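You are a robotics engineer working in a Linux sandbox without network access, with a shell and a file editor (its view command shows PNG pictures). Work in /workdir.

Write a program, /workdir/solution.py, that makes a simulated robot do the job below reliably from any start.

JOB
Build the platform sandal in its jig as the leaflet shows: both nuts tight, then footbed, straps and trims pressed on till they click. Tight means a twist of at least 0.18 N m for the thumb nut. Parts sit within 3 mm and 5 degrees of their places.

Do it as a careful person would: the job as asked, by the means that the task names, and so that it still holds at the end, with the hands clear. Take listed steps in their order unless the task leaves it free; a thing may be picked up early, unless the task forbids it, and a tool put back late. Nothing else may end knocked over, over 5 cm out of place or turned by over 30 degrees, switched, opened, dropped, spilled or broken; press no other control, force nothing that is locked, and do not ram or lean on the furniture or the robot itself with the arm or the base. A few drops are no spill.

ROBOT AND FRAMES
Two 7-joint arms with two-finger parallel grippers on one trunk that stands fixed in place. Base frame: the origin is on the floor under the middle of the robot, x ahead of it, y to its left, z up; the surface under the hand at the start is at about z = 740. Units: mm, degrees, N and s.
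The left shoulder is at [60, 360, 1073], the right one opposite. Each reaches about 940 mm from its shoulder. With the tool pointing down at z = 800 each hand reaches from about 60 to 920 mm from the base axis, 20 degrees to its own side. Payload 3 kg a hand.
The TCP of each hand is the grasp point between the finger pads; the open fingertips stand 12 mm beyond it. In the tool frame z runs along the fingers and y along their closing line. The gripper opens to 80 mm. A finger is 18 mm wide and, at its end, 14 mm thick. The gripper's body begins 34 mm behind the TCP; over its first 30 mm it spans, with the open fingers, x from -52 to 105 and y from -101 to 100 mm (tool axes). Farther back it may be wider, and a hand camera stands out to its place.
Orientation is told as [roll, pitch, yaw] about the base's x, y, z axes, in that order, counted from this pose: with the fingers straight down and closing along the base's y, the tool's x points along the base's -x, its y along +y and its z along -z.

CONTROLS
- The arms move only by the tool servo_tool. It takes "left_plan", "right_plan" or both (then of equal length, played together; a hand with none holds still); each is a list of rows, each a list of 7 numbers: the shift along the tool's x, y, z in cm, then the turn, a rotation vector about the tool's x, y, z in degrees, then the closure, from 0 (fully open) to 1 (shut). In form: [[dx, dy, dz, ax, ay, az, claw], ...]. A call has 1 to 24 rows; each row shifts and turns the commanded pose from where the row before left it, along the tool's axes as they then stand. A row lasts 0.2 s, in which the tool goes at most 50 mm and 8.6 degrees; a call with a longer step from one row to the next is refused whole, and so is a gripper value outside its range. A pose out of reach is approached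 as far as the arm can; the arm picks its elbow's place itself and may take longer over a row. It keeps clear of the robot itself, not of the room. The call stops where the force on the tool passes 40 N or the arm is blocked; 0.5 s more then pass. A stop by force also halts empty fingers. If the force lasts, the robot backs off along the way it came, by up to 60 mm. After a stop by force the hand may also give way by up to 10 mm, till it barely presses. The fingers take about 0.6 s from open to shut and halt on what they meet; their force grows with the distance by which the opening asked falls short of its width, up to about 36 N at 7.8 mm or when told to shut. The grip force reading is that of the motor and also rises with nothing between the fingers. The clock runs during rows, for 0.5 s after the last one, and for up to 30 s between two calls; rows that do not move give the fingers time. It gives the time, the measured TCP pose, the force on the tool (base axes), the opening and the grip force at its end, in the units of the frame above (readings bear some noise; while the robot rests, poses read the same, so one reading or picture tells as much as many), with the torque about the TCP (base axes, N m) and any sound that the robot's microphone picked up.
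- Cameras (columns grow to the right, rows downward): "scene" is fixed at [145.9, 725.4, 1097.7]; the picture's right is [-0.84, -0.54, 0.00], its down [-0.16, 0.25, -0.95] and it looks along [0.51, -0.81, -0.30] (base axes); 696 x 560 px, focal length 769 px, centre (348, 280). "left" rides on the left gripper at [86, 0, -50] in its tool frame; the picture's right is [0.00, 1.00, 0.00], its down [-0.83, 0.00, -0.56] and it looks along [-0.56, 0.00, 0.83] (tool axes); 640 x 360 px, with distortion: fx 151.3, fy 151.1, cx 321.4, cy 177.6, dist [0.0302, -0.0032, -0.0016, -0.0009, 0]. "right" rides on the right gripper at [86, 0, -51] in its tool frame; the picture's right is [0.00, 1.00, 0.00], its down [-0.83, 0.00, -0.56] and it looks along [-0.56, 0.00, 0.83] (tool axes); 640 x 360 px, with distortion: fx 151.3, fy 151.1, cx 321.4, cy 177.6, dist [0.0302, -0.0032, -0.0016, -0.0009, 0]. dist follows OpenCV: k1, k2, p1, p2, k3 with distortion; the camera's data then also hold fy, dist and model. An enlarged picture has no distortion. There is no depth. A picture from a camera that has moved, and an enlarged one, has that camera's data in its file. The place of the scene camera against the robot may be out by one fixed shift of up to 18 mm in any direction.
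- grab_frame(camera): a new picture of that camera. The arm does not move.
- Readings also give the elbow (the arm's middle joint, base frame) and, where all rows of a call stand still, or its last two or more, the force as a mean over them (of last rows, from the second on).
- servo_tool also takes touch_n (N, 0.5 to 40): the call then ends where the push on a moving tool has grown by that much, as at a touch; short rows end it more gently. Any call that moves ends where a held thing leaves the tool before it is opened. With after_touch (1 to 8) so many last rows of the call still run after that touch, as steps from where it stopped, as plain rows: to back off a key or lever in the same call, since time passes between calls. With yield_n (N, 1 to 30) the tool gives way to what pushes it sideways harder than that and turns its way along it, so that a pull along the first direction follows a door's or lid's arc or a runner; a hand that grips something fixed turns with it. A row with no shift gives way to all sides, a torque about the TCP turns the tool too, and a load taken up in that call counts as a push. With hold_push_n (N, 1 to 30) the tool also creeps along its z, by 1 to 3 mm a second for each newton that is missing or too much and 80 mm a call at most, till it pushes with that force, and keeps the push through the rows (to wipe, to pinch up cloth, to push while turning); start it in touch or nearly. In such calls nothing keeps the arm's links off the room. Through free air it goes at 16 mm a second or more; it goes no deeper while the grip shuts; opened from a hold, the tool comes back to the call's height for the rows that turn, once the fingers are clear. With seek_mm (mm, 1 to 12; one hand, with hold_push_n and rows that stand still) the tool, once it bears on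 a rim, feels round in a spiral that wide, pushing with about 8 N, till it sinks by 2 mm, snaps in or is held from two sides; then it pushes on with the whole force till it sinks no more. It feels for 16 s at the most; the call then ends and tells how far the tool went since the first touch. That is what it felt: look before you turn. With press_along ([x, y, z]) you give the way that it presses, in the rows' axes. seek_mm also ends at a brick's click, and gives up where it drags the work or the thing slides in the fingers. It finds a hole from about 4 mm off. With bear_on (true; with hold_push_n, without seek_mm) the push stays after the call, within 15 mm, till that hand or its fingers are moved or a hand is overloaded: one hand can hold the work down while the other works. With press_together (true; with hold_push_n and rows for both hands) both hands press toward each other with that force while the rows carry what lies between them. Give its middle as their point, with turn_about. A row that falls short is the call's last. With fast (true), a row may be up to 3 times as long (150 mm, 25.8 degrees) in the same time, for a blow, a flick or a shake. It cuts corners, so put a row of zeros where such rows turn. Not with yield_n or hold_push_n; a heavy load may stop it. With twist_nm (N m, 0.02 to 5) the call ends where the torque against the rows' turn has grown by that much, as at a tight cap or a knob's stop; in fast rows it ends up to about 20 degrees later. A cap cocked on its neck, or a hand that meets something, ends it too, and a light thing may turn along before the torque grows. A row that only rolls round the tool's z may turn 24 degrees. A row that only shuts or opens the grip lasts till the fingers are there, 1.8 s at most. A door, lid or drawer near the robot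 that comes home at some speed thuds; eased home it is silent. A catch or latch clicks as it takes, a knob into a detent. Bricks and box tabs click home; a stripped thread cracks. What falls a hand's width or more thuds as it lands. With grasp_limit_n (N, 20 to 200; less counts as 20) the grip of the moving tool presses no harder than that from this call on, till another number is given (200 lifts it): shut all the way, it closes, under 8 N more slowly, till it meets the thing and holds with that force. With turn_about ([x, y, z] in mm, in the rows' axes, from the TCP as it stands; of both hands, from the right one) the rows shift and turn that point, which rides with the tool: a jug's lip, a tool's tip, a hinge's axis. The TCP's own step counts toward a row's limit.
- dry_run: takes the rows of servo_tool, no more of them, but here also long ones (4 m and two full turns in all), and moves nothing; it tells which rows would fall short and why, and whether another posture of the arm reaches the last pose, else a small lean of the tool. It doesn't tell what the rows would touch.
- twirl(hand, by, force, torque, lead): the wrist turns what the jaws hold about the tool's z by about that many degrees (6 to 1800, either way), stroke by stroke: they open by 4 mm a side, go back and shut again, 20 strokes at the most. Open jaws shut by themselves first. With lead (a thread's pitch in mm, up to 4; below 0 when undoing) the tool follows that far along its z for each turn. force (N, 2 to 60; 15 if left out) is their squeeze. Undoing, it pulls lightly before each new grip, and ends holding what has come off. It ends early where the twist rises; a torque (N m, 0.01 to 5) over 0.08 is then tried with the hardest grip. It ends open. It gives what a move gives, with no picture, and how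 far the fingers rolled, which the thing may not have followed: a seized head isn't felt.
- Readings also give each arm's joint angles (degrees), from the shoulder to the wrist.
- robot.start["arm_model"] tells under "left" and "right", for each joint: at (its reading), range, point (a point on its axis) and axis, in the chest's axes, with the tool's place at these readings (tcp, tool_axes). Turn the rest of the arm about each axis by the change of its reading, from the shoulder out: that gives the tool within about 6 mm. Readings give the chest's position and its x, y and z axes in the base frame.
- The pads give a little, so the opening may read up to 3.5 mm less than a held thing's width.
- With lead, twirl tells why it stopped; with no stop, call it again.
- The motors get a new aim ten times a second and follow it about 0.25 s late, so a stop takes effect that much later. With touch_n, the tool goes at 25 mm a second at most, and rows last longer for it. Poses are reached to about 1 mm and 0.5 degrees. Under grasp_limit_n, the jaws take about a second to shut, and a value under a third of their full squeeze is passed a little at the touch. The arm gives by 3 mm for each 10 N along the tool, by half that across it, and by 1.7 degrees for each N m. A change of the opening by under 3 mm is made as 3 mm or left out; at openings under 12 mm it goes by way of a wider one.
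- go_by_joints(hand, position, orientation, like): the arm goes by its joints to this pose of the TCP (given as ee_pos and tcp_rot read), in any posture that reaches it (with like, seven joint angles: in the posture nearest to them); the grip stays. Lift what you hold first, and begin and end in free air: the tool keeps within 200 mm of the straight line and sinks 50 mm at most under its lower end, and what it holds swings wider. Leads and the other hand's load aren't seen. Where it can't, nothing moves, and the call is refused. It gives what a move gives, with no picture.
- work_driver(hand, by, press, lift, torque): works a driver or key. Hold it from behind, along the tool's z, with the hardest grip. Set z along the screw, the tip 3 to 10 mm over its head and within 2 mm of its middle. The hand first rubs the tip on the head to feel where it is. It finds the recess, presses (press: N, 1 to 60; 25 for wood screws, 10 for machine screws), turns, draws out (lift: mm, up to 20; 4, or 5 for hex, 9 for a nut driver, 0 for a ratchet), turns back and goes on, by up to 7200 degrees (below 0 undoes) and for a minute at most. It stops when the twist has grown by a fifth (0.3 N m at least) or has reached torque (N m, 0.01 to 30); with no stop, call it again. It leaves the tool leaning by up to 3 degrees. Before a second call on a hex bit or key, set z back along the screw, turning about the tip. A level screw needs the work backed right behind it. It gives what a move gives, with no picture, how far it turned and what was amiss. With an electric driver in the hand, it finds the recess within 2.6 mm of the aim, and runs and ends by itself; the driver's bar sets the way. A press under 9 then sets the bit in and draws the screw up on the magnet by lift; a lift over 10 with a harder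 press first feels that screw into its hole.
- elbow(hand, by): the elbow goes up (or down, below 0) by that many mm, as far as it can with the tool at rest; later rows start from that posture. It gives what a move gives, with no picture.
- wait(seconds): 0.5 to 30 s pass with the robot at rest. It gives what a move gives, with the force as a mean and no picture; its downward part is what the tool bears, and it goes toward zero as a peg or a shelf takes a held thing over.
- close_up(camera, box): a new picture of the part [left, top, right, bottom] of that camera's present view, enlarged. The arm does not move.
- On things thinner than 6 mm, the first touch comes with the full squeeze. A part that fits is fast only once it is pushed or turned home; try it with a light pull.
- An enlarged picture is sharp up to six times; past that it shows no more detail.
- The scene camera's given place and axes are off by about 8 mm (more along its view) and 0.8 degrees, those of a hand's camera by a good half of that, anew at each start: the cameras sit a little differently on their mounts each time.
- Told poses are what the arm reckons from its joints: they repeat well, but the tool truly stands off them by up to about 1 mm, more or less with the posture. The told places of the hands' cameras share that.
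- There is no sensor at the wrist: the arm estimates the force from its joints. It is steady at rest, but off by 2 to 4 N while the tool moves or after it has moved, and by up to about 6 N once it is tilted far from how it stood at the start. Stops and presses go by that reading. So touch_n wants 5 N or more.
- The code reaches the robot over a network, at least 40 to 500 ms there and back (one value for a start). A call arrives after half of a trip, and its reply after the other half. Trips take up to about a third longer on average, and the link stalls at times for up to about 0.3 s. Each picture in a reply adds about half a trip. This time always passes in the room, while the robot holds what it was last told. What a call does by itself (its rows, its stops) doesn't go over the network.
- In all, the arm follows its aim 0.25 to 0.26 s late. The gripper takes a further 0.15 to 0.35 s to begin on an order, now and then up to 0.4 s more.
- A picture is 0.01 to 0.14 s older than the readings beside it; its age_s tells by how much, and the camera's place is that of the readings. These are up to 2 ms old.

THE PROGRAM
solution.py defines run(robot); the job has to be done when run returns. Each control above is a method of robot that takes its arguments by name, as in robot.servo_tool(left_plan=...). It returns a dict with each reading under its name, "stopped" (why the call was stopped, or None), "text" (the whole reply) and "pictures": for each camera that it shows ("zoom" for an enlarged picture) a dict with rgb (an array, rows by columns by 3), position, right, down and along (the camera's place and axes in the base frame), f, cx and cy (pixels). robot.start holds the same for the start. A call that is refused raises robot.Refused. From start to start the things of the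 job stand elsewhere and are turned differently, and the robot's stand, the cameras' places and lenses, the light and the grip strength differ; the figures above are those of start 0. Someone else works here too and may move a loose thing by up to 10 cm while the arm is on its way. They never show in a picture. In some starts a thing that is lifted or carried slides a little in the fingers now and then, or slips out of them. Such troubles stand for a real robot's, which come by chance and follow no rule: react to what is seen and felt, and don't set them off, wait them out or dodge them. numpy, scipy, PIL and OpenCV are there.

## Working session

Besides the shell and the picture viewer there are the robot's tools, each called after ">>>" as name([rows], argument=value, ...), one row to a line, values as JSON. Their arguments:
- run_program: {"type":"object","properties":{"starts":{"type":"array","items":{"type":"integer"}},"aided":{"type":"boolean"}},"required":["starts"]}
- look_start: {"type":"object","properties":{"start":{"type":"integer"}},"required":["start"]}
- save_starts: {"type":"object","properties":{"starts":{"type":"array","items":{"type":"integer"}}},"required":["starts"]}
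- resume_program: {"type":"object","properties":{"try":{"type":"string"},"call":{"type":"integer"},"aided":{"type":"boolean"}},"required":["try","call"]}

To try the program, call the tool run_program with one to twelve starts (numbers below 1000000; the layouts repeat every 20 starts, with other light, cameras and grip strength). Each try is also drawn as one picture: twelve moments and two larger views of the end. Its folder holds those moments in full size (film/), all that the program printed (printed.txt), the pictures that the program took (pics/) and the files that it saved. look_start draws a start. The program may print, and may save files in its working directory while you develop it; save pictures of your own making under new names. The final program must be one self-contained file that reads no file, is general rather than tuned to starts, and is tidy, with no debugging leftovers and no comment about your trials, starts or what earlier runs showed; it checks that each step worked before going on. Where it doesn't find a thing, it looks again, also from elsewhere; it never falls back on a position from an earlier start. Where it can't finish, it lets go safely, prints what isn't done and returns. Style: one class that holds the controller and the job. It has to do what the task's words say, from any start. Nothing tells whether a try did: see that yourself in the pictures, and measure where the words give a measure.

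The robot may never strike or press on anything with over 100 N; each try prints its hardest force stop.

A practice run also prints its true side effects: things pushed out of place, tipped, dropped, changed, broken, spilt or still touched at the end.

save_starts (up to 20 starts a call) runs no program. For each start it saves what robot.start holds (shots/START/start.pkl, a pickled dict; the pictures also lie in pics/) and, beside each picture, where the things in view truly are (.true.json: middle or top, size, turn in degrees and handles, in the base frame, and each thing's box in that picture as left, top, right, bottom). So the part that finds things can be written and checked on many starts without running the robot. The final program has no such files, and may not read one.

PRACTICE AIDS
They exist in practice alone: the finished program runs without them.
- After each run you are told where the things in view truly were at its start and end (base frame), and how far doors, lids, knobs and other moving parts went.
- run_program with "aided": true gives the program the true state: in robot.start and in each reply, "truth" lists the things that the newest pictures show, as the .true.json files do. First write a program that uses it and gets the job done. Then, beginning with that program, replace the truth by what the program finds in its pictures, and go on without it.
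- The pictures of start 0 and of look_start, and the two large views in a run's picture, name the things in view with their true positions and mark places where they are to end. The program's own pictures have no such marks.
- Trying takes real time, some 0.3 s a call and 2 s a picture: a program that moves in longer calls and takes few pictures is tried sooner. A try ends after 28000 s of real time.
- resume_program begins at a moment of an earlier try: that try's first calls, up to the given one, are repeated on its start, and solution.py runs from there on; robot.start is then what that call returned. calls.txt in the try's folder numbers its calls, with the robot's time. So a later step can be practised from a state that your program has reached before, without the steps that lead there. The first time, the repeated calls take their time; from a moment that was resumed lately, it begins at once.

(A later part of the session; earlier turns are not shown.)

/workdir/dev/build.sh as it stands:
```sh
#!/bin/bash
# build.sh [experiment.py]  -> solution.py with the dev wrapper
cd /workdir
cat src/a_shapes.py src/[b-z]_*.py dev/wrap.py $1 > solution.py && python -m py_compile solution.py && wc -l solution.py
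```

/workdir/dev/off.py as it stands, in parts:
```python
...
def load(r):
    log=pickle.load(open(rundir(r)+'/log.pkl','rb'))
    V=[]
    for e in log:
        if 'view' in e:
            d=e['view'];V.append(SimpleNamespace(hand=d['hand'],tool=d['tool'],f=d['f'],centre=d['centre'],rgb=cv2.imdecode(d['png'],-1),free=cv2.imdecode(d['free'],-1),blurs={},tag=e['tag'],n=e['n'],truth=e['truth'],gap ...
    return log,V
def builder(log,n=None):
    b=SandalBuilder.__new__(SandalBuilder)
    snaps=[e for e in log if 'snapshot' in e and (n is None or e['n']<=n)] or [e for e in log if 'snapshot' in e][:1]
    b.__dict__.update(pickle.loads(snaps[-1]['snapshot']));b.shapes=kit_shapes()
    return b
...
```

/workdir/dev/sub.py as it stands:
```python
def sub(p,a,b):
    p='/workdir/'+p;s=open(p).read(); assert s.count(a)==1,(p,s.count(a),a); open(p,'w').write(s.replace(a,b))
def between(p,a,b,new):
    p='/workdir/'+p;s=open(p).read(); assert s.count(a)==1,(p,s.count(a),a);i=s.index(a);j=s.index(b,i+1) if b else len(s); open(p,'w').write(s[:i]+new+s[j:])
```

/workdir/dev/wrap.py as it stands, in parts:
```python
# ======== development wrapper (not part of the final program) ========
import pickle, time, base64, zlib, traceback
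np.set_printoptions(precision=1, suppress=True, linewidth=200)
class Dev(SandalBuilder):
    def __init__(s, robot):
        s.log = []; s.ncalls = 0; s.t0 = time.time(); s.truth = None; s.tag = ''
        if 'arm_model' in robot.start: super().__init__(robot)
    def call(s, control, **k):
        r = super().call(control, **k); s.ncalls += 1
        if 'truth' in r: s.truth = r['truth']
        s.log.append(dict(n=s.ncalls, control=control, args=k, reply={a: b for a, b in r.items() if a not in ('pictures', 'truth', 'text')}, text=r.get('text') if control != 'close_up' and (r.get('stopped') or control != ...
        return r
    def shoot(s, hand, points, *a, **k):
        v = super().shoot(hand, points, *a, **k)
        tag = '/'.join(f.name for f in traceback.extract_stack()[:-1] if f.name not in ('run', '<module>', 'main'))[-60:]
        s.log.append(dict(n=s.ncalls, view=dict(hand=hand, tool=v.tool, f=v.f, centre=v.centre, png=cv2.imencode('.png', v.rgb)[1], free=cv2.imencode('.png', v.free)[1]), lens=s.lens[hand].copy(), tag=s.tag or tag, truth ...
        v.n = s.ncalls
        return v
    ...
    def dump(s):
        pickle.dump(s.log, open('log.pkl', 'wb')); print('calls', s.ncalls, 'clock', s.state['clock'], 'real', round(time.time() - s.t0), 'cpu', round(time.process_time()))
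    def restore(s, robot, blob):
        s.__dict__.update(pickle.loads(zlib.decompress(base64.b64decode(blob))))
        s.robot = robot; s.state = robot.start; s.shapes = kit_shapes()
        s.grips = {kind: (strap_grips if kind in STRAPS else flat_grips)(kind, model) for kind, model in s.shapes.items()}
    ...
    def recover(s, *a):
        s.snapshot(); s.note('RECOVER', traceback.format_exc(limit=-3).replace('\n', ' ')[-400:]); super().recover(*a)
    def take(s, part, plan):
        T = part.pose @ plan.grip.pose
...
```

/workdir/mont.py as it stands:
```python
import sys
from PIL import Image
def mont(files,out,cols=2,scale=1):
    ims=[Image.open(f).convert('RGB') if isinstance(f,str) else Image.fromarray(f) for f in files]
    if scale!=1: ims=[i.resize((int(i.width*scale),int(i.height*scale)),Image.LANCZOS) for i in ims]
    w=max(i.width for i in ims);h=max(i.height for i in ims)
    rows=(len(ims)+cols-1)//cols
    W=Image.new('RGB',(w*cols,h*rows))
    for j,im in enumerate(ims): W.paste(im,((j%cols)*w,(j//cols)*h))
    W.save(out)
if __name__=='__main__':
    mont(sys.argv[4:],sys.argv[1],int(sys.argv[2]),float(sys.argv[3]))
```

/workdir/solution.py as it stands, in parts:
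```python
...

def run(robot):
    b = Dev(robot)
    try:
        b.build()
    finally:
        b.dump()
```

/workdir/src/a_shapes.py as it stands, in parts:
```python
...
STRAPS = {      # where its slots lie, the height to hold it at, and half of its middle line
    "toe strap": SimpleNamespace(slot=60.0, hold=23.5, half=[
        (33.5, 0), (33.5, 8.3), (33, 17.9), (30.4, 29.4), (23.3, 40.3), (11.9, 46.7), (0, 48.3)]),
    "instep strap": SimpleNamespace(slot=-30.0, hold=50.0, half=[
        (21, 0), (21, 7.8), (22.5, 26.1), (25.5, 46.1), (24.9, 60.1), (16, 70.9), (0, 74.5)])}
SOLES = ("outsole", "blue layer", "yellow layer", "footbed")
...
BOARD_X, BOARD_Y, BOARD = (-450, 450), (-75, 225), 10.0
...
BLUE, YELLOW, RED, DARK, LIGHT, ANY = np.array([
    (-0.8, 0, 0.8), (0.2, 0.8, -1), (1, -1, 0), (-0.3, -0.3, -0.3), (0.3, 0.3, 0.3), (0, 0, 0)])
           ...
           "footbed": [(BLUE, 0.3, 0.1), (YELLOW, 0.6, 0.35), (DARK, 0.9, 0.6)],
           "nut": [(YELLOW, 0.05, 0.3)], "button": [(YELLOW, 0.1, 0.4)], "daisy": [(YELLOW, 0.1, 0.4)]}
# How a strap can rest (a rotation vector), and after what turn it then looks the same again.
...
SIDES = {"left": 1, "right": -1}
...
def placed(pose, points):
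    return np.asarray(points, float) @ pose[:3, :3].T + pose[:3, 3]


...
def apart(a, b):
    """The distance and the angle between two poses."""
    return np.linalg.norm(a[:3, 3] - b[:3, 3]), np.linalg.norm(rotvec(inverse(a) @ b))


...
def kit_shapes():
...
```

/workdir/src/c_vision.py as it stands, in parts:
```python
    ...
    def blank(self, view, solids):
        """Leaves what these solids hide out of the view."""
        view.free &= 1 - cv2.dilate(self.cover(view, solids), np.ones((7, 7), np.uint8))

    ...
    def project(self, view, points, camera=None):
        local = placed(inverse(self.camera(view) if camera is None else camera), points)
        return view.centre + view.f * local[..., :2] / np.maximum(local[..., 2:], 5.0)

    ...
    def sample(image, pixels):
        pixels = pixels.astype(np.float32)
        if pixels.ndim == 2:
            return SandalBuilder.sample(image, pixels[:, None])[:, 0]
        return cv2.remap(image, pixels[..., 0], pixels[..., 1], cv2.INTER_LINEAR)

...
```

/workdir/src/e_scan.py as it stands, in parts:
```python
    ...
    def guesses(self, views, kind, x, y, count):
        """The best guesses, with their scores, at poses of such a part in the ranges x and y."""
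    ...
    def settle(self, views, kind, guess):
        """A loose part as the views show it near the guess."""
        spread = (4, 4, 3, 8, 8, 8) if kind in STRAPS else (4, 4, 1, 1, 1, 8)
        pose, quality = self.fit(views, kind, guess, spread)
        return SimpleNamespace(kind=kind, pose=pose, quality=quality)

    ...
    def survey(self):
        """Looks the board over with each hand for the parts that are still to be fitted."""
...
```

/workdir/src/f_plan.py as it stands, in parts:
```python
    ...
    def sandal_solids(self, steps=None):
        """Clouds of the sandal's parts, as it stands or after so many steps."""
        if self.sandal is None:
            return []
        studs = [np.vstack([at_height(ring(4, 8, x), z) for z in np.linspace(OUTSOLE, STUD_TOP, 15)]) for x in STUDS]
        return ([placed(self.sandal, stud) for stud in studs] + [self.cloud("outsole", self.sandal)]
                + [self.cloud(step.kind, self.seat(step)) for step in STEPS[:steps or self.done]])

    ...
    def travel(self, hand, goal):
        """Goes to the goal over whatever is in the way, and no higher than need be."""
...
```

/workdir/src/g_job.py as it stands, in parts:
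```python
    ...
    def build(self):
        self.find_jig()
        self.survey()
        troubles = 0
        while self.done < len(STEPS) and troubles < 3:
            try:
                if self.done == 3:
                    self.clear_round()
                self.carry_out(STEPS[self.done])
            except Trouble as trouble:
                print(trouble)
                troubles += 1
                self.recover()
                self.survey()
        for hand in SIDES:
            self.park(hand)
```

```bash
cd /workdir && cut -c1-330 runs/015_start0/notes.txt
```

```text
107 t113 survey [('ins', 775, -103, 762, 0.88), ('but', 646, -154, 755, 0.87), ('yel', 657, -260, 757, 0.85), ('blu', 654, -369, 757, 0.82), ('blu', 655, 211, 757, 0.81), ('toe', 797, -22, 762, 0.81), ('foo', 654, -478, 759, 0.77), ('blu', 655, 321, 757, 0.76), ('yel', 655, 100, 757, 0.76)]
107 t113 STEP 0 blue layer
110 t127   inspect [0.94, 0.93] [1.4 0.3 0.1] [-0.1  0.2 -0.2]
112 t128   inspect [0.93, 0.93] [ 0.7  0.3 -0.1] [-0.1 -0.1 -0. ]
113 t132   feel 10 False [ 0.4 -0.6  0.1] [0.6, 0.4, 0.9] None
113 t132 take blue layer right w 57 [ 634. -368.  764.    0.    0.  180.] cost 4.5
116 t135   load q0.92 [-0.7  0.2  0.8] [-0.3  0.7 -0.4] gap 56.6
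118 t139   load q0.89 [-0.1  0.1  0.1] [ 0.3 -0.1  0. ] gap 56.6
120 t146   feel 20 False [0.7 0.4 1.8] [1.3, 0.1, 4.2] None
125 t150   sight blue layer q0.85 [ 0.2 -0.2 -0.2] [ 0.2  0.1 -0.1]
125 t150 STEP 1 yellow layer
128 t154   inspect [0.97, 0.97] [-1.6  1.4  0. ] [-0.  -0.2  0.1]
130 t156   inspect [0.97, 0.97] [ 0.1 -0.4 -0.1] [-0.   0.1 -0.3]
131 t159   feel 10 False [-0.   0.3 -0.2] [1.1, -0.9, 1.2] None
131 t159 take yellow layer right w 57 [ 633. -259.  765.    0.    0.  180.] cost 4.3
134 t162   load q0.95 [0.2 0.1 0.3] [-0.3  0.4  0. ] gap 56.2
136 t167   load q0.91 [0.  0.  0.1] [0.2 0.  0.1] gap 56.2
138 t173   feel 20 False [0.6 1.  1.8] [0.9, -1.3, 6.3] None
143 t177   sight yellow layer q0.85 [0.2 0.5 0.1] [0.2 0.1 0.3]
143 t177 STEP 2 blue layer
147 t184   inspect [0.94, 0.93] [-0.3 -0.6 -0.2] [ 0.1  0.1 -0.1]
149 t186   inspect [0.91, 0.91] [ 0.1 -0.3 -0.1] [ 0.1 -0.  -0.1]
150 t189   feel 10 False [-0.2  0.7 -0.2] [-0.8, -3.1, 0.6] None
150 t189 take blue layer left w 57 [625. 210. 764.  -0.   0.   0.] cost 2.5
153 t192   load q0.82 [-0.4 -0.1 -0.6] [-0.1 -0.1 -0.2] gap 55.5
155 t197   load q0.79 [ 0.  -0.   0.1] [-0.1 -0.  -0.1] gap 55.5
157 t202   feel 20 False [-0.2 -0.3  2.3] [-0.8, -1.6, 4.2] None
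162 t207   sight blue layer q0.82 [-0.8  0.5 -0.7] [-0.1  0.1 -0.2]
166 t225   inspect [0.93, 0.93] [-0.5  1.3  0.2] [ 0.1  0.1 -0.1]
168 t227   inspect [0.9, 0.9] [ 0.2 -0.2  0.2] [ 0.   0.  -0.7]
169 t230   feel 10 False [-0.1 -1.  -0.5] [1.3, 0.7, 0.2] None
169 t230 take button right w 22.0 [ 646. -153.  766.    4.   15.  -16.] cost 6.5
172 t233   load q0.89 [ 0.9  0.2 -0.2] [-0.1 -0.5 -0. ] gap 20.5
172 t233 set_down [ 654.6 -294.6  750.1]
174 t240   feel 6 True [ 0.6 -1.1  2. ] [1.3, 0.4, -0.1] None
176 t243 STEP 3 yellow layer
180 t250   inspect [0.96, 0.96] [-2.3 -0.6 -0.3] [ 0.   0.1 -0.2]
182 t251   inspect [0.92, 0.92] [1.5 0.1 0.1] [-0.  -0.1  0. ]
183 t255   feel 10 False [ 0.5 -0.4 -0.4] [-1.8, -2.4, 0.8] None
183 t255 take yellow layer left w 57 [625. 100. 765.  -0.  -0.   0.] cost 3.4
186 t258   load q0.90 [ 0.6 -0.2 -0.5] [ 0.1  0.1 -0.2] gap 55.5
188 t262   load q0.83 [-0.   0.1  0. ] [-0.3 -0.1 -0.1] gap 55.5
190 t267   feel 20 False [ 0.9 -0.5  2.7] [-0.9, -2.6, 6.4] None
195 t272   sight yellow layer q0.88 [0.4 0.6 0.1] [-0.4  0.1  0.1]
195 t272 STEP 4 blue layer
198 t276   inspect [0.92, 0.93] [-0.4 -1.4 -0.7] [ 0.1  0.1 -0. ]
200 t278   inspect [0.9, 0.91] [0.2 0.1 0.1] [ 0.2 -0.1 -0.1]
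201 t281   feel 10 False [-0.3  0.  -1.1] [-1.7, -1.6, 2.9] None
201 t281 take blue layer left w 57 [625. 320. 764.  -0.  -0.   0.] cost 3.8
204 t284   load q0.84 [-0.4 -0.1 -1.3] [ 0.1 -0.2 -0.1] gap 55.5
206 t289   load q0.78 [-0.   0.   0.1] [-0.1  0.  -0.1] gap 55.5
208 t293   feel 20 False [ 0.5 -0.4  2.1] [-3.0, -3.8, 4.2] None
213 t298   sight blue layer q0.81 [ 0.3  0.2 -0.4] [ 0.1  0.1 -0.1]
213 t298 STEP 5 nut
213 t298 RECOVER st):   File "solution.py", line 1271, in carry_out     s.snapshot(); s.note('STEP', s.done, step.kind); super().carry_out(step)                                                      ~~~~~~~~~~~~~~~~~^^^^^^   File "solution.py", line 1186, in carry_out     plan = self.fetch(kind)   File "solution.py", line 1087, i
271 t340 survey [('foo', 653, -478, 759, 0.78), ('toe', 796, -23, 763, 0.76), ('ins', 770, -98, 763, 0.73)]
271 t340 STEP 5 nut
271 t340 RECOVER st):   File "solution.py", line 1271, in carry_out     s.snapshot(); s.note('STEP', s.done, step.kind); super().carry_out(step)                                                      ~~~~~~~~~~~~~~~~~^^^^^^   File "solution.py", line 1186, in carry_out     plan = self.fetch(kind)   File "solution.py", line 1087, i
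331 t399 survey [('ins', 772, -98, 762, 0.82), ('but', 655, -295, 755, 0.81), ('foo', 654, -478, 760, 0.71), ('toe', 783, -116, 783, 0.58)]
331 t399 STEP 5 nut
331 t399 RECOVER st):   File "solution.py", line 1271, in carry_out     s.snapshot(); s.note('STEP', s.done, step.kind); super().carry_out(step)                                                      ~~~~~~~~~~~~~~~~~^^^^^^   File "solution.py", line 1186, in carry_out     plan = self.fetch(kind)   File "solution.py", line 1087, i
391 t460 survey [('ins', 775, -103, 762, 0.88), ('toe', 796, -22, 762, 0.82), ('foo', 654, -478, 759, 0.65)]
```

```bash
cd /workdir/dev && python - <<'E'
from sub import *
sub('dev/off.py',"    return log,V","""    for view in V:
        colours = np.log(view.rgb[::4, ::4][view.free[::4, ::4] > 0] + 12.0)
        colours = colours[colours.sum(axis=1) > np.percentile(colours.sum(axis=1), 30)]
        tint = np.ptp(colours, axis=1)
        view.grey = np.median(colours[tint <= np.percentile(tint, 25)], axis=0)
    return log,V""")
sub('dev/off.py',"b.shapes=kit_shapes()","b.shapes=kit_shapes();b.grips={kind: (strap_grips if kind in STRAPS else flat_grips)(kind, model) for kind, model in b.shapes.items()}")
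sub('dev/wrap.py',"traceback.format_exc(limit=-3).replace('\\n', ' ')[-400:]","[f.name for f in traceback.extract_tb(sys.exc_info()[2])][-4:], sys.exc_info()[1]")
sub('dev/wrap.py',"import pickle,","import sys, pickle,")
E
python - <<'E'
from off import *
log,V=load('015_start0');b=builder(log,100)
S=[v for v in V if v.tag.endswith('survey/survey/shoot')][:6]
print([(v.n,v.hand,v.grey.round(2).tolist()) for v in S])
for h,k in (('left',0),('right',3)):
    views=S[k:k+3];o=np.sign(b.board[1,0])*SIDES[h]
    for v in views: b.blank(v,b.sandal_solids())
    ends = placed(b.board, [(-40 * o, BOARD_Y[0] - 220, 0), (520 * o, BOARD_Y[1] + 50, 0)])
    for kind in('nut','daisy','button'):
        print(h,kind,[(round(float(s),2),*p[:2,3].round().astype(int).tolist()) for s,p in b.guesses(views,kind,*np.sort(ends, axis=0).T[:2],6)])
mont([v.rgb for v in S],'../pics/a.png',3,0.8)
E
```

```text
[]Traceback (most recent call last):
  File "<stdin>", line 10, in <module>
  File "<string>", line 744, in guesses
  File "<string>", line 701, in flat_guesses
    axis = normalize_axis_tuple(axis, a.ndim, allow_duplicate=True)
    axis = tuple(normalize_axis_index(ax, ndim, argname) for ax in axis)
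    axis = tuple(normalize_axis_index(ax, ndim, argname) for ax in axis)
                 ~~~~~~~~~~~~~~~~~~~~^^^^^^^^^^^^^^^^^^^
numpy.exceptions.AxisError: axis 1 is out of bounds for array of dimension 1
```

View /workdir/pics/a.png

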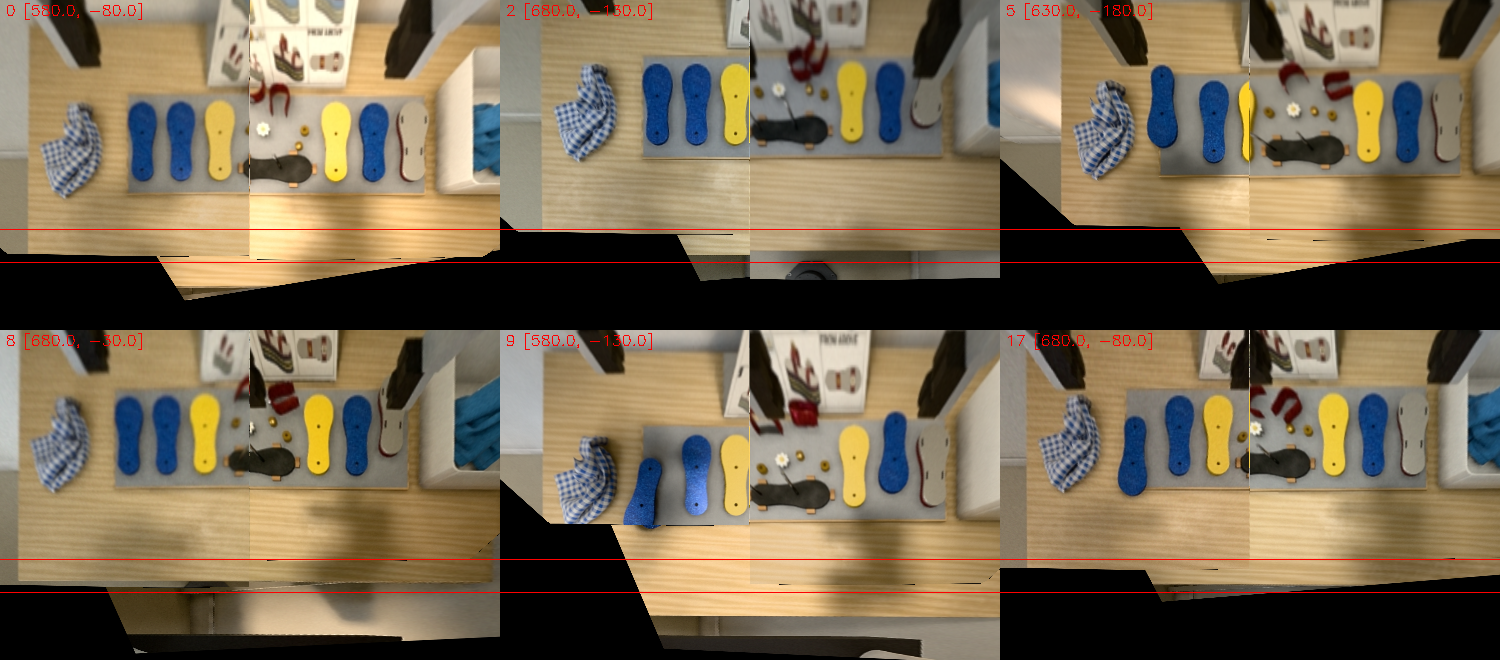

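```bash
cd /workdir/dev && python - <<'E'
from sub import *
between('src/e_scan.py','    def sightings(','    def survey(','''    def in_sight(self, view, points):
        return self.sample(view.free, self.project(view, points)).mean()

    def sightings(self, hand, views, kinds, x, y):
        """Scans the views for parts of these kinds, and checks each small guess in a closer picture."""
        found, doubts = [], [[] for _ in views]
        for kind in dict.fromkeys(kinds):
            count = kinds.count(kind) + 2
            for _, guess in self.guesses(views, kind, x, y, count)[:count + (kind in STRAPS)]:
                if kind in SOLES:
                    found.append(self.settle(views, kind, guess))
                else:
                    ranks = [apart(view.tool, guess)[0] - 500 * self.in_sight(view, self.cloud(kind, guess)) for view in views]
                    doubts[np.argmin(ranks)].append((kind, guess))
        for view, guesses in reversed(list(zip(views, doubts))):
            closer = []
            for kind, guess in guesses:
                cloud = self.cloud(kind, guess)
                close = next((close for close in closer if self.in_sight(close, cloud) == 1), None)
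                if close is None:
                    if not closer:
                        self.travel(hand, view.tool)
                    close = self.shoot(hand, cloud, margin=35)
                    closer.append(close)
                others = [other for other in views if other is not view and kind in STRAPS]
                found.append(self.settle([close, *others], kind, guess))
        return found

''')
E
python - <<'E'
from off import *
log,V=load('015_start0');b=builder(log,100)
S=[v for v in V if v.tag.endswith('survey/survey')][:6]
print([(v.n,v.hand,v.grey.round(2).tolist()) for v in S])
for h,k in (('left',0),('right',3)):
    views=S[k:k+3];o=np.sign(b.board[1,0])*SIDES[h]
    for v in views: b.blank(v,b.sandal_solids())
    ends = placed(b.board, [(-40 * o, BOARD_Y[0] - 220, 0), (520 * o, BOARD_Y[1] + 50, 0)])
    for kind in('nut','daisy','button'):
        print(h,kind,[(round(float(s),2),*p[:2,3].round().astype(int).tolist()) for s,p in b.guesses(views,kind,*np.sort(ends, axis=0).T[:2],6)])
mont([v.rgb for v in S],'../pics/a.png',3,0.7)
E
```

```text
[(54, 'left', [5.23, 5.2, 5.14]), (57, 'left', [5.12, 5.09, 5.01]), (60, 'left', [5.36, 5.32, 5.21]), (83, 'right', [5.43, 5.37, 5.27]), (86, 'right', [5.48, 5.42, 5.33]), (89, 'right', [5.36, 5.29, 5.19])]
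left nut [(0.72, 690, 11), (0.53, 815, -69), (0.52, 745, -124), (0.51, 747, -80), (0.5, 807, -117), (0.49, 792, -136)]
left daisy [(0.45, 690, -52), (0.42, 812, -69), (0.39, 799, -122), (0.37, 807, 7), (0.35, 813, -96), (0.35, 797, -94)]
left button [(0.64, 691, 11), (0.53, 743, -119), (0.5, 784, -5), (0.5, 744, -77), (0.5, 812, 2), (0.5, 807, -115)]
right nut [(0.73, 688, -170), (0.7, 645, -155), (0.55, 805, -85), (0.53, 782, -45), (0.51, 811, -63), (0.5, 746, -73)]
right daisy [(0.47, 688, -52), (0.47, 796, -68), (0.39, 779, -32), (0.37, 849, -147), (0.31, 749, -77), (0.3, 636, -160)]
right button [(0.73, 645, -154), (0.64, 688, -170), (0.55, 784, -45), (0.55, 807, -85), (0.51, 844, -146), (0.51, 814, -41)]
```

View /workdir/pics/a.png

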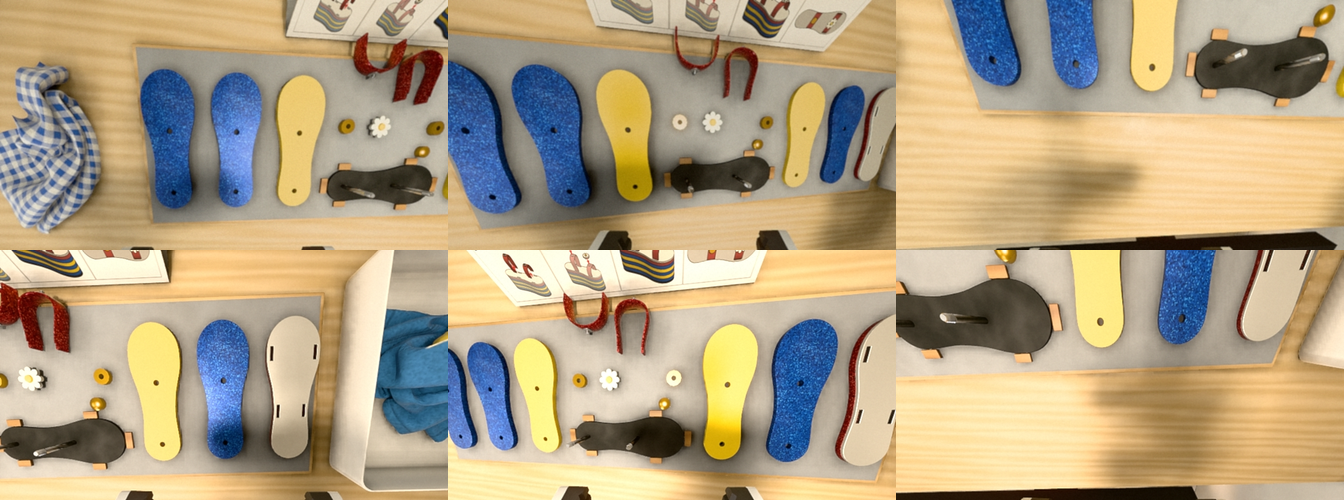

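```bash
cd /workdir/dev && sed -n '211,215p' ../runs/015_start0/calls.txt | cut -c1-200; python - <<'E'
from sub import *
sub('src/a_shapes.py','''           "nut": [(YELLOW, 0.05, 0.3)], "button": [(YELLOW, 0.1, 0.4)], "daisy": [(YELLOW, 0.1, 0.4)]}''',
'''           **dict.fromkeys(("nut", "button", "daisy"), [(YELLOW, 0.05, 0.3), (RED, 0.7, 0.45)])}''')
E
cat > res.py <<'E'
"""res.py RUN CALL [code]: builds a solution.py that goes on from the snapshot at that call."""
import sys,pickle,zlib,base64,glob,os
run,n=sys.argv[1],int(sys.argv[2]);code=sys.argv[3] if len(sys.argv)>3 else 'b.work()'
d=sorted(glob.glob(f'/workdir/runs/*{run}'))[-1]
log=pickle.load(open(d+'/log.pkl','rb'))
snap=[e for e in log if 'snapshot' in e and e['n']==n][0]['snapshot']
code=code.replace('\n','\n        ')
open('/tmp/exp.py','w').write(f'''

def run(robot):
    b = Dev(robot); b.restore(robot, {base64.b64encode(zlib.compress(snap))!r})
    try:
        {code}
    finally:
        b.dump()
''')
os.system('bash /workdir/dev/build.sh /tmp/exp.py')
E
python - <<'E'
from sub import *
sub('src/g_job.py','''        self.survey()
        troubles = 0
''','''        self.survey()
        self.work()

    def work(self):
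        troubles = 0
''')
sub('dev/wrap.py',"if 'arm_model' in robot.start: super().__init__(robot)","if robot.start['clock'] < 1: super().__init__(robot)")
E
python res.py 015_start0 213 'b.surveys=0;b.survey();b.work()'
```

```text
211 296.4 s dry_run
212 297.6 s servo_tool
213 297.9 s close_up
214 299.4 s servo_tool
215 301.2 s servo_tool
1317 solution.py
```

>>> resume_program(try="015_start0", call=213, aided=true)

```text
start 0: the program ran to its end; ended at 1063 s after 406 calls; force stops 0; side effects: none; picture: runs/016_start0/film.png
truly, at the start (base frame, mm): platform layer middle [655.0, 210.0, 756.0], turned 0.0 degrees; platform layer middle [655.0, -260.0, 756.0], turned 0.0 degrees; platform layer middle [655.0, -370.0, 756.0], turned 0.0 degrees; platform layer middle [655.0, 100.0, 756.0], turned 0.0 degrees; platform layer middle [655.0, 320.0, 756.0], turned 0.0 degrees; thumb nut middle [690.0, 10.0, 755.0], turned 90.0 degrees; thumb nut middle [690.0, -170.0, 755.0], turned 90.0 degrees; sandal footbed middle [655.0, -480.0, 758.0], turned 0.0 degrees; toe strap middle [796.0, -20.0, 763.0], turned -24.0 degrees; instep strap middle [773.0, -100.0, 763.0], turned -179.0 degrees; daisy trim middle [690.0, -52.0, 758.0], turned 90.0 degrees; strap button middle [646.0, -154.0, 757.0], turned 84.0 degrees; sandal outsole middle [580.0, -80.0, 789.0], turned -90.0 degrees; sandal project board middle [655.0, -80.0, 748.0], turned -90.0 degrees; napkin middle [640.0, 511.0, 756.0], its own corners [[776.0, 510.0, 741.0], [677.0, 470.0, 742.0], [550.0, 572.0, 741.0], [656.0, 633.0, 741.0]], 31% lying open
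truly, at the end (base frame, mm): platform layer middle [579.0, -78.0, 788.0], turned -90.0 degrees; platform layer middle [580.0, -78.0, 776.0], turned -90.0 degrees; platform layer middle [580.0, -78.0, 764.0], turned -90.0 degrees; platform layer middle [580.0, -78.0, 800.0], turned -90.0 degrees; platform layer middle [580.0, -79.0, 812.0], turned -90.0 degrees; thumb nut middle [580.0, -101.0, 823.0], turned -24.0 degrees; thumb nut middle [607.0, -6.0, 823.0], turned 41.0 degrees; sandal footbed middle [565.0, 135.0, 758.0], turned 0.0 degrees; toe strap middle [796.0, -20.0, 763.0], turned -95.0 degrees; instep strap middle [773.0, -100.0, 763.0], turned 179.0 degrees; daisy trim middle [690.0, -52.0, 758.0], turned 90.0 degrees; strap button middle [656.0, -296.0, 757.0], turned 176.0 degrees; napkin middle [640.0, 511.0, 756.0], its own corners [[776.0, 510.0, 741.0], [677.0, 470.0, 742.0], [550.0, 572.0, 741.0], [656.0, 633.0, 741.0]], 31% lying open; blue t-shirt middle [680.0, -695.0, 776.0], its own corners (two of the hem, then the upper outer ends) [[675.0, -616.0, 745.0], [683.0, -688.0, 745.0], [581.0, -744.0, 745.0], [756.0, -640.0, 745.0]], the middle of its top edge [657.0, -779.0, 749.0], 20% lying open; laundry tub middle [670.0, -692.0, 785.0], turned 0.0 degrees; sandal outsole middle [580.0, -79.0, 789.0], turned -90.0 degrees
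the footbed would not go onto its seat
the footbed would not go onto its seat
the footbed would not go onto its seat
calls 619 clock 1062.8 real 1398 cpu 32
```

```bash
cd /workdir && cut -c1-260 runs/016_start0/notes.txt | awk '/twist/{printf "%s/%s/%s ",$4,$5,$6; next}{print}' | head -75
```

```text
246 t342 survey [('nut', 687, -169, 755, 0.91), ('nut', 688, 10, 755, 0.85), ('dai', 687, -52, 757, 0.8), ('but', 653, -294, 755, 0.73), ('ins', 772, -98, 763, 0.62), ('foo', 654, -478, 758, 0.61), ('toe', 795, -20, 765, 0.54)]
246 t342 STEP 5 nut
250 t351   inspect [0.93, 0.92] [1.2 0.6 0.3] [-0.1 -0.  -0.3]
252 t353   inspect [0.93, 0.92] [-0.1  0.1  0.2] [-0.1 -0.1 -0.1]
253 t356   feel 10 False [ 0.4 -0.1  0.2] [1.3, 0.2, -0.4] None
253 t356 take nut right w 26.0 [689.  11. 765.  -1.  -0. -30.] cost 7.8
256 t359   load q0.91 [0.4 0.1 0.5] [-0.4  0.4  0.1] gap 23.2
258 t362   sight blue layer q0.74 [-0.3  0.4 -0. ] [ 0.   0.  -0.2]
260 t364   load q0.90 [ 0.4  0.1 -0.2] [-0.4  0.   0.2] gap 23.2
262 t367   feel 6 True [-0.6  0.3  2.7] [1.3, 0.0, 0.1] None
0.14/69.5/24.3 0.06/67.2/24.3 -0.03/65.5/23.9 -0.23/63.2/23.9 -0.26/61.4/23.6 -0.34/59.3/23.6 -0.29/57.4/23.2 -0.1/55.5/23.2 -0.09/53.6/23.2 0.05/52.1/23.2 0.08/49.9/23.2 0.17/48.2/23.2 0.19/46.2/23.2 0.21/44.2/23.2 0.29/42.3/23.2 0.29/40.4/23.6 0.27/38.1/23.6 0.39/36.1/23.6 0.3/33.9/23.9 0.38/31.9/23.9 0.39/30.1/24.3 0.3/27.7/24.3 0.21/26.0/24.3 0.15/24.0/24.3 0.06/21.8/24.7 0.11/19.7/24.7 0.02/17.7/24.7 0.04/15.6/24.3 0.01/13.5/24.3 0.04/11.4/24.3 302 t583   sight nut q0.82 [-0.6 -1.6  0.8] [ 0.1 -0.7  1.4]
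302 t583 STEP 6 nut
305 t588   inspect [0.92, 0.92] [1.8 0.6 0.2] [ 0.   0.2 -0. ]
307 t590   inspect [0.88, 0.85] [0.8 0.2 0.9] [0.1 0.3 0. ]
308 t593   feel 10 False [ 0.3 -0.5 -0.1] [1.2, -1.0, 0.4] None
308 t593 take nut right w 26.0 [ 690. -169.  765.    0.    0.  150.] cost 7.7
311 t596   load q0.90 [0.1 0.  0.2] [-0.5 -0.5  0.2] gap 23.2
313 t599   sight blue layer q0.70 [ 0.1 -1.8  0.1] [-0.   0.  -0.9]
315 t601   load q0.90 [ 0.3  0.1 -0.2] [-0.4  0.7  0.1] gap 23.2
317 t604   feel 6 True [-0.6  0.3  2.9] [2.4, -0.8, 1.6] None
0.1/77.3/0.0 0.19/75.5/0.0 0.11/73.2/0.0 0.12/71.4/0.0 0.12/69.4/0.0 0.12/67.4/0.0 0.0/65.4/0.0 -0.03/63.3/0.0 -0.07/61.4/0.0 -0.05/59.6/0.0 -0.02/57.2/0.0 -0.06/55.3/0.0 -0.06/53.5/0.0 -0.04/51.5/0.0 -0.02/49.5/0.0 0.0/47.5/0.0 -0.01/45.3/0.0 -0.02/43.4/0.0 0.05/41.5/0.0 0.04/39.3/0.0 0.09/37.5/0.0 0.07/35.5/0.0 0.02/33.5/0.0 0.0/31.3/0.0 0.07/29.3/0.0 0.0/27.5/0.0 0.09/25.3/0.0 0.12/23.5/0.0 0.09/21.4/0.0 0.08/19.4/0.0 360 t692   sight nut q0.40 [-0.3 -0.3  0.1] [ 0.1 -0.  -0.3]
360 t692 STEP 7 footbed
363 t697   inspect [0.85, 0.86] [ 2.  -0.8  0.3] [ 0.1 -0.6 -0.1]
365 t699   inspect [0.85, 0.85] [-0.   0.4  0.3] [ 0.1 -0.   0. ]
366 t703   feel 10 False [-1.6  0.4 -0.9] [1.8, -0.9, 0.4] None
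366 t703 drag footbed right
367 t704   feel 5 True [-1.2  0.3  3.5] [2.4, -0.6, 0.7] None
370 t710   inspect [0.26, 0.86] [  0.1 -10.2  -0.6] [-0.  -0.   1.1]
374 t719   inspect [0.97, 0.97] [ 0.6 -0.  -0.2] [-0.1  0.2  0. ]
376 t721   inspect [0.96, 0.96] [0.7 0.1 0.7] [-0.1  0.  -0.2]
377 t724   feel 10 False [-0.1  0.2  0.3] [2.6, -0.3, 0.1] None
377 t724 take footbed right w 57 [ 626. -412.  766.   -0.    0.  181.] cost 3.2
380 t727   load q0.83 [0.1 0.  0.4] [-0.3  0.1  0.3] gap 55.5
382 t732   load q0.84 [-0.1  0.2 -0. ] [-0.  -0.1 -0.1] gap 55.5
384 t735   feel 6 True [-0.2  0.1 11.9] [1.5, 0.0, 0.9] None
387 t737   load q0.85 [-0.  0. -0.] [ 0.1 -0.1 -0. ] gap 55.5
389 t740   feel 6 True [ 0.3  0.1 12. ] [2.2, -1.1, 0.0] None
392 t742   load q0.86 [0. 0. 0.] [-0.  -0.1 -0. ] gap 55.5
394 t746   feel 6 True [ 0.3  0.8 11.7] [1.4, -1.0, 0.9] None
397 t748   load q0.85 [-0.  0.  0.] [ 0. -0. -0.] gap 55.5
399 t751   feel 6 True [ 0.3 -0.3 11.8] [1.5, -0.9, 0.5] None
402 t753   load q0.86 [ 0.1  0.  -0. ] [ 0.  -0.1 -0. ] gap 55.5
404 t757   feel 6 True [ 0.6  0.1 11.8] [3.1, 1.6, 1.1] None
407 t759   load q0.86 [ 0. -0. -0.] [-0.1 -0.2 -0. ] gap 55.5
409 t762   feel 6 True [ 0.5 -0.3 11.9] [2.5, -0.7, 0.5] None
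410 t763 RECOVER ['work', 'carry_out', 'carry_out', 'lower'] the footbed would not go onto its seat
412 t766 set_down [563.5 135.1 750.1]
414 t772   feel 6 True [-0.1 -0.1  1.7] [0.8, 0.7, 1.4] None
457 t826 survey [('foo', 563, 135, 759, 0.84), ('but', 653, -295, 755, 0.84), ('dai', 689, -51, 757, 0.79), ('ins', 773, -99, 764, 0.72), ('toe', 792, -15, 784, 0.47)]
457 t826 STEP 7 footbed
462 t839   inspect [0.88, 0.89] [ 0.1 -0.7 -1. ] [-0.2  0.4 -0. ]
464 t840   inspect [0.81, 0.81] [-0.1 -0.6 -0. ] [-0.   0.  -0.1]
465 t844   feel 10 False [ 0.4 -0.4  0.5] [-1.4, -1.7, 2.6] None
465 t844 take footbed left w 57 [525. 134. 765.   0.  -0.   0.] cost 2.7
468 t847   load q0.77 [ 0.2 -0.  -0.8] [ 0.   0.1 -0.1] gap 56.2
470 t851   load q0.77 [0.6 0.  0. ] [ 0.2 -0.4 -0.2] gap 56.2
472 t854   feel 6 True [ 0.7  0.  11.6] [-3.5, -0.8, 2.6] None
475 t857   load q0.71 [ 0.2 -0.   0.4] [0.1 2.7 0. ] gap 56.2
477 t860   feel 6 True [-0.7 -0.5 11.4] [-1.8, -1.7, 3.1] None
480 t862   load q0.75 [-0.4  0.   0.4] [0.  2.7 0.1] gap 56.2
482 t866   feel 6 True [ 0.1 -0.4 11.4] [-1.4, -1.9, 2.8] None
485 t868   load q0.57 [-0.2  0.1  0.3] [1.  2.3 0.2] gap 56.2
487 t872   feel 6 True [ 0.1 -0.5 10.8] [-1.1, -2.4, 2.8] None
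490 t874   load q0.46 [0.3 0.1 0.7] [ 0.1  1.5 -0.4] gap 56.2
492 t877   feel 6 True [ 0.1 -0.5 10.4] [-1.4, -4.8, 1.4] None
495 t879   load q0.73 [-0.4 -0.2 -0.1] [-1.3  3.   0.4] gap 56.2
497 t882   feel 6 True [-0.4 -0.9 11.7] [-0.5, -2.0, 1.8] None
498 t884 RECOVER ['work', 'carry_out', 'carry_out', 'lower'] the footbed would not go onto its seat
499 t885 set_down [563.5 135.1 750.1]
501 t891   feel 6 True [0.2 0.  1.5] [-1.8, -0.9, 2.1] None
535 t939 survey [('foo', 564, 136, 759, 0.85), ('dai', 688, -51, 757, 0.77), ('but', 653, -296, 755, 0.69), ('ins', 772, -100, 764, 0.68), ('toe', 794, -20, 764, 0.63)]
535 t939 STEP 7 footbed
540 t951   inspect [0.89, 0.9] [-0.8 -0.2 -1.1] [-0.   0.5  0. ]
542 t953   inspect [0.82, 0.82] [ 0.3 -0.8  0.3] [-0.  -0.1 -0.2]
543 t956   feel 10 False [ 0.4 -0.5 -0.9] [-0.6, -0.4, 2.0] None
```

```bash
cd /workdir/dev && python - <<'E'
from off import *
log,V=load('016_start0')
for e in log:
    if e.get('control')=='twirl': 
        r=e['reply'];print(e['n'],e['args'],r['right_ee_pos'],r['right_tcp_rot'],r['right_ft_force'],r['right_ft_torque'],r['right_grip_width'],r['stopped'],{k:v for k,v in r.items() if not k.startswith(('left','right','chest')) and k!='stopped'})
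    if e.get('control')=='servo_tool' and e['n'] in(261,262,316,317): r=e['reply'];print(e['n'],r['right_ee_pos'],r['right_tcp_rot'],r['stopped'])
for v in V:
    if 255<v.n<361: print(v.n,v.tag[-30:],[(t['name'][-5:],t['centre'],t['yaw'],t.get('tilt')) for t in v.truth if 'nut' in t['name'] and t['centre'][2]>760 or 'layer' in t['name'] and t['centre'][2]>810])
print([e['text'] for e in log if e.get('control')=='twirl'][2][-600:])
E
grep -n -A22 "def nut\|twirl" ../runs/008_start10/solution.py | tail -60
```

```text
261 [578.7, -98.9, 847.0] [-0.6, -0.4, 60.1] None
262 [578.5, -98.9, 843.2] [-0.6, -0.4, 60.1] stopped in row 2 (right hand): the force on the tool changed by as much as was asked; the commanded pose now lies on the row's line, as far along as the tool got
263 {'hand': 'right', 'by': 1800, 'force': 15, 'torque': 0.25, 'lead': 1.25} [578.3, -101.1, 839.9] [0.8, 0.1, -110.7] [0.4, -0.2, 0.0] [-0.01, 0.01, 0.08] 37.6 None {'clock': 432.7, 'fingers rolled': 1070.0, 'strokes': 7}
264 {'hand': 'right', 'by': 1800, 'force': 15, 'torque': 0.25, 'lead': 1.25} [578.5, -102.3, 837.7] [0.7, 0.6, -111.2] [0.6, 0.2, -0.2] [-0.1, 0.19, -0.02] 37.2 None {'clock': 496.3, 'fingers rolled': 900.0, 'strokes': 6}
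265 {'hand': 'right', 'by': 1800, 'force': 15, 'torque': 0.25, 'lead': 1.25} [578.5, -101.8, 836.5] [0.4, -0.7, 10.4] [0.9, -0.9, -0.6] [0.01, 0.03, -0.03] 37.2 the twist at the wrist rose to the torque asked for {'clock': 544.9, 'fingers rolled': 415.0, 'strokes': 5}
316 [580.5, 1.6, 846.0] [-1.0, -0.2, 59.6] None
317 [579.7, 2.6, 843.2] [-1.0, -0.1, 59.6] stopped in row 2 (right hand): the force on the tool changed by as much as was asked; the commanded pose now lies on the row's line, as far along as the tool got
318 {'hand': 'right', 'by': 1800, 'force': 15, 'torque': 0.25, 'lead': 1.25} [586.3, 1.7, 845.6] [-1.2, 0.3, 88.7] [2.0, 1.1, -0.1] [-0.15, 0.18, 0.01] 9.9 the grip shut on nothing {'clock': 626.1, 'fingers rolled': 150.0, 'strokes': 2}
319 {'hand': 'right', 'by': 1800, 'force': 15, 'torque': 0.25, 'lead': 1.25} [580.0, -4.4, 844.8] [-1.1, 0.5, 88.6] [1.3, 0.4, -0.2] [0.01, 0.19, 0.11] 0.0 the grip shut on nothing {'clock': 646.3, 'fingers rolled': 180.0, 'strokes': 2}
320 {'hand': 'right', 'by': 1800, 'force': 15, 'torque': 0.25, 'lead': 1.25} [580.0, -4.4, 844.8] [-1.1, 0.5, 88.6] [1.3, 0.4, -0.2] [0.01, 0.2, 0.11] 0.0 the jaws are shut, and hold nothing {'clock': 648.5, 'fingers rolled': 0.0, 'strokes': 0}
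321 {'hand': 'right', 'by': 1800, 'force': 15, 'torque': 0.25, 'lead': 1.25} [580.0, -4.4, 844.8] [-1.1, 0.5, 88.6] [1.3, 0.4, -0.2] [-0.01, 0.21, 0.09] 0.0 the jaws are shut, and hold nothing {'clock': 650.8, 'fingers rolled': 0.0, 'strokes': 0}
322 {'hand': 'right', 'by': 1800, 'force': 15, 'torque': 0.25, 'lead': 1.25} [580.0, -4.4, 844.8] [-1.1, 0.5, 88.6] [1.4, 0.4, -0.3] [-0.01, 0.19, 0.11] 0.0 the jaws are shut, and hold nothing {'clock': 653.1, 'fingers rolled': 0.0, 'strokes': 0}
323 {'hand': 'right', 'by': 1800, 'force': 15, 'torque': 0.25, 'lead': 1.25} [580.0, -4.4, 844.8] [-1.1, 0.5, 88.6] [1.3, 0.5, -0.2] [-0.01, 0.2, 0.1] 0.0 the jaws are shut, and hold nothing {'clock': 655.4, 'fingers rolled': 0.0, 'strokes': 0}
256 ake/take/check_load/check_load [('layer', [580.0, -78.0, 812.0], -90.0, 0), ('b nut', [690.0, 10.0, 785.0], 81.0, 1)]
258 t/lower/sight_seat/sight/sight [('layer', [580.0, -78.0, 812.0], -90.0, 0), ('b nut', [581.0, -100.0, 932.0], 172.0, 1)]
260 ut/lower/check_load/check_load [('layer', [580.0, -78.0, 812.0], -90.0, 0), ('b nut', [581.0, -100.0, 847.0], 171.0, 1)]
302 /carry_out/confirm/sight/sight [('layer', [580.0, -80.0, 812.0], -91.0, 0), ('b nut', [580.0, -103.0, 823.0], -25.0, 0)]
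305 etch/reach_for/inspect/inspect [('layer', [580.0, -80.0, 812.0], -91.0, 0), ('b nut', [580.0, -103.0, 823.0], -25.0, 0)]
307 etch/reach_for/inspect/inspect [('layer', [580.0, -80.0, 812.0], -91.0, 0), ('b nut', [580.0, -103.0, 823.0], -25.0, 0)]
311 ake/take/check_load/check_load [('layer', [580.0, -80.0, 812.0], -91.0, 0), ('b nut', [580.0, -103.0, 823.0], -25.0, 0), ('b nut', [690.0, -170.0, 785.0], 81.0, 2)]
313 t/lower/sight_seat/sight/sight [('layer', [580.0, -80.0, 812.0], -91.0, 0), ('b nut', [580.0, -103.0, 823.0], -25.0, 0), ('b nut', [580.0, 4.0, 932.0], -9.0, 1)]
315 ut/lower/check_load/check_load [('layer', [580.0, -80.0, 812.0], -91.0, 0), ('b nut', [580.0, -103.0, 823.0], -25.0, 0), ('b nut', [582.0, 2.0, 847.0], -10.0, 1)]
360 /carry_out/confirm/sight/sight [('layer', [580.0, -79.0, 812.0], -90.0, 0), ('b nut', [580.0, -101.0, 823.0], -24.0, 0), ('b nut', [603.0, -7.0, 823.0], 41.0, 0)]
: [-2.2, -14.3, -5.4, 142.0, -1.6, 52.1, -6.5]
left_elbow: [61.0, 368.0, 1399.0]
right_ee_pos: [578.5, -101.8, 836.5]
right_tcp_rot: [0.4, -0.7, 10.4]
right_ft_force: [0.9, -0.9, -0.6]
right_mean force: [0.89, -0.81, -0.6]
right_ft_torque: [0.01, 0.03, -0.03]
right_grip_width: 37.2
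right_gripper_force: 0.0
right_joint angles: [32.0, 26.0, -5.4, 121.5, 4.7, 31.9, 12.8]
right_elbow: [244.0, -254.0, 1321.0]
chest position: [0.2, 0.1, 1073.1]
chest axes: [[1.0, 0.0, 0.0], [0.0, 1.0, 0.0], [0.0, 0.0, 1.0]]
fingers rolled: 415.0
strokes: 5
stopped: the twist at the wrist rose to the torque asked for
```

```bash
cd /workdir && grep -l twirl runs/*/solution.py; grep -B16 -A12 "twirl" runs/006_start0/solution.py | cut -c1-220 | tail -50; grep -i -A14 "nut" runs/006_start0/printed.txt | cut -c1-200 | head -40
```

```text
runs/007_start10/solution.py
runs/009_start10/solution.py
runs/014_start0/solution.py
runs/015_start0/solution.py
runs/016_start0/solution.py
```

```bash
cd /workdir/dev && python - <<'E'
from off import *
log,V=load('016_start0')
mont([v.rgb for v in V if v.n in (258,260,302,313,315,360)],'../pics/a.png',3,0.7)
E
```

```text
(no output)
```

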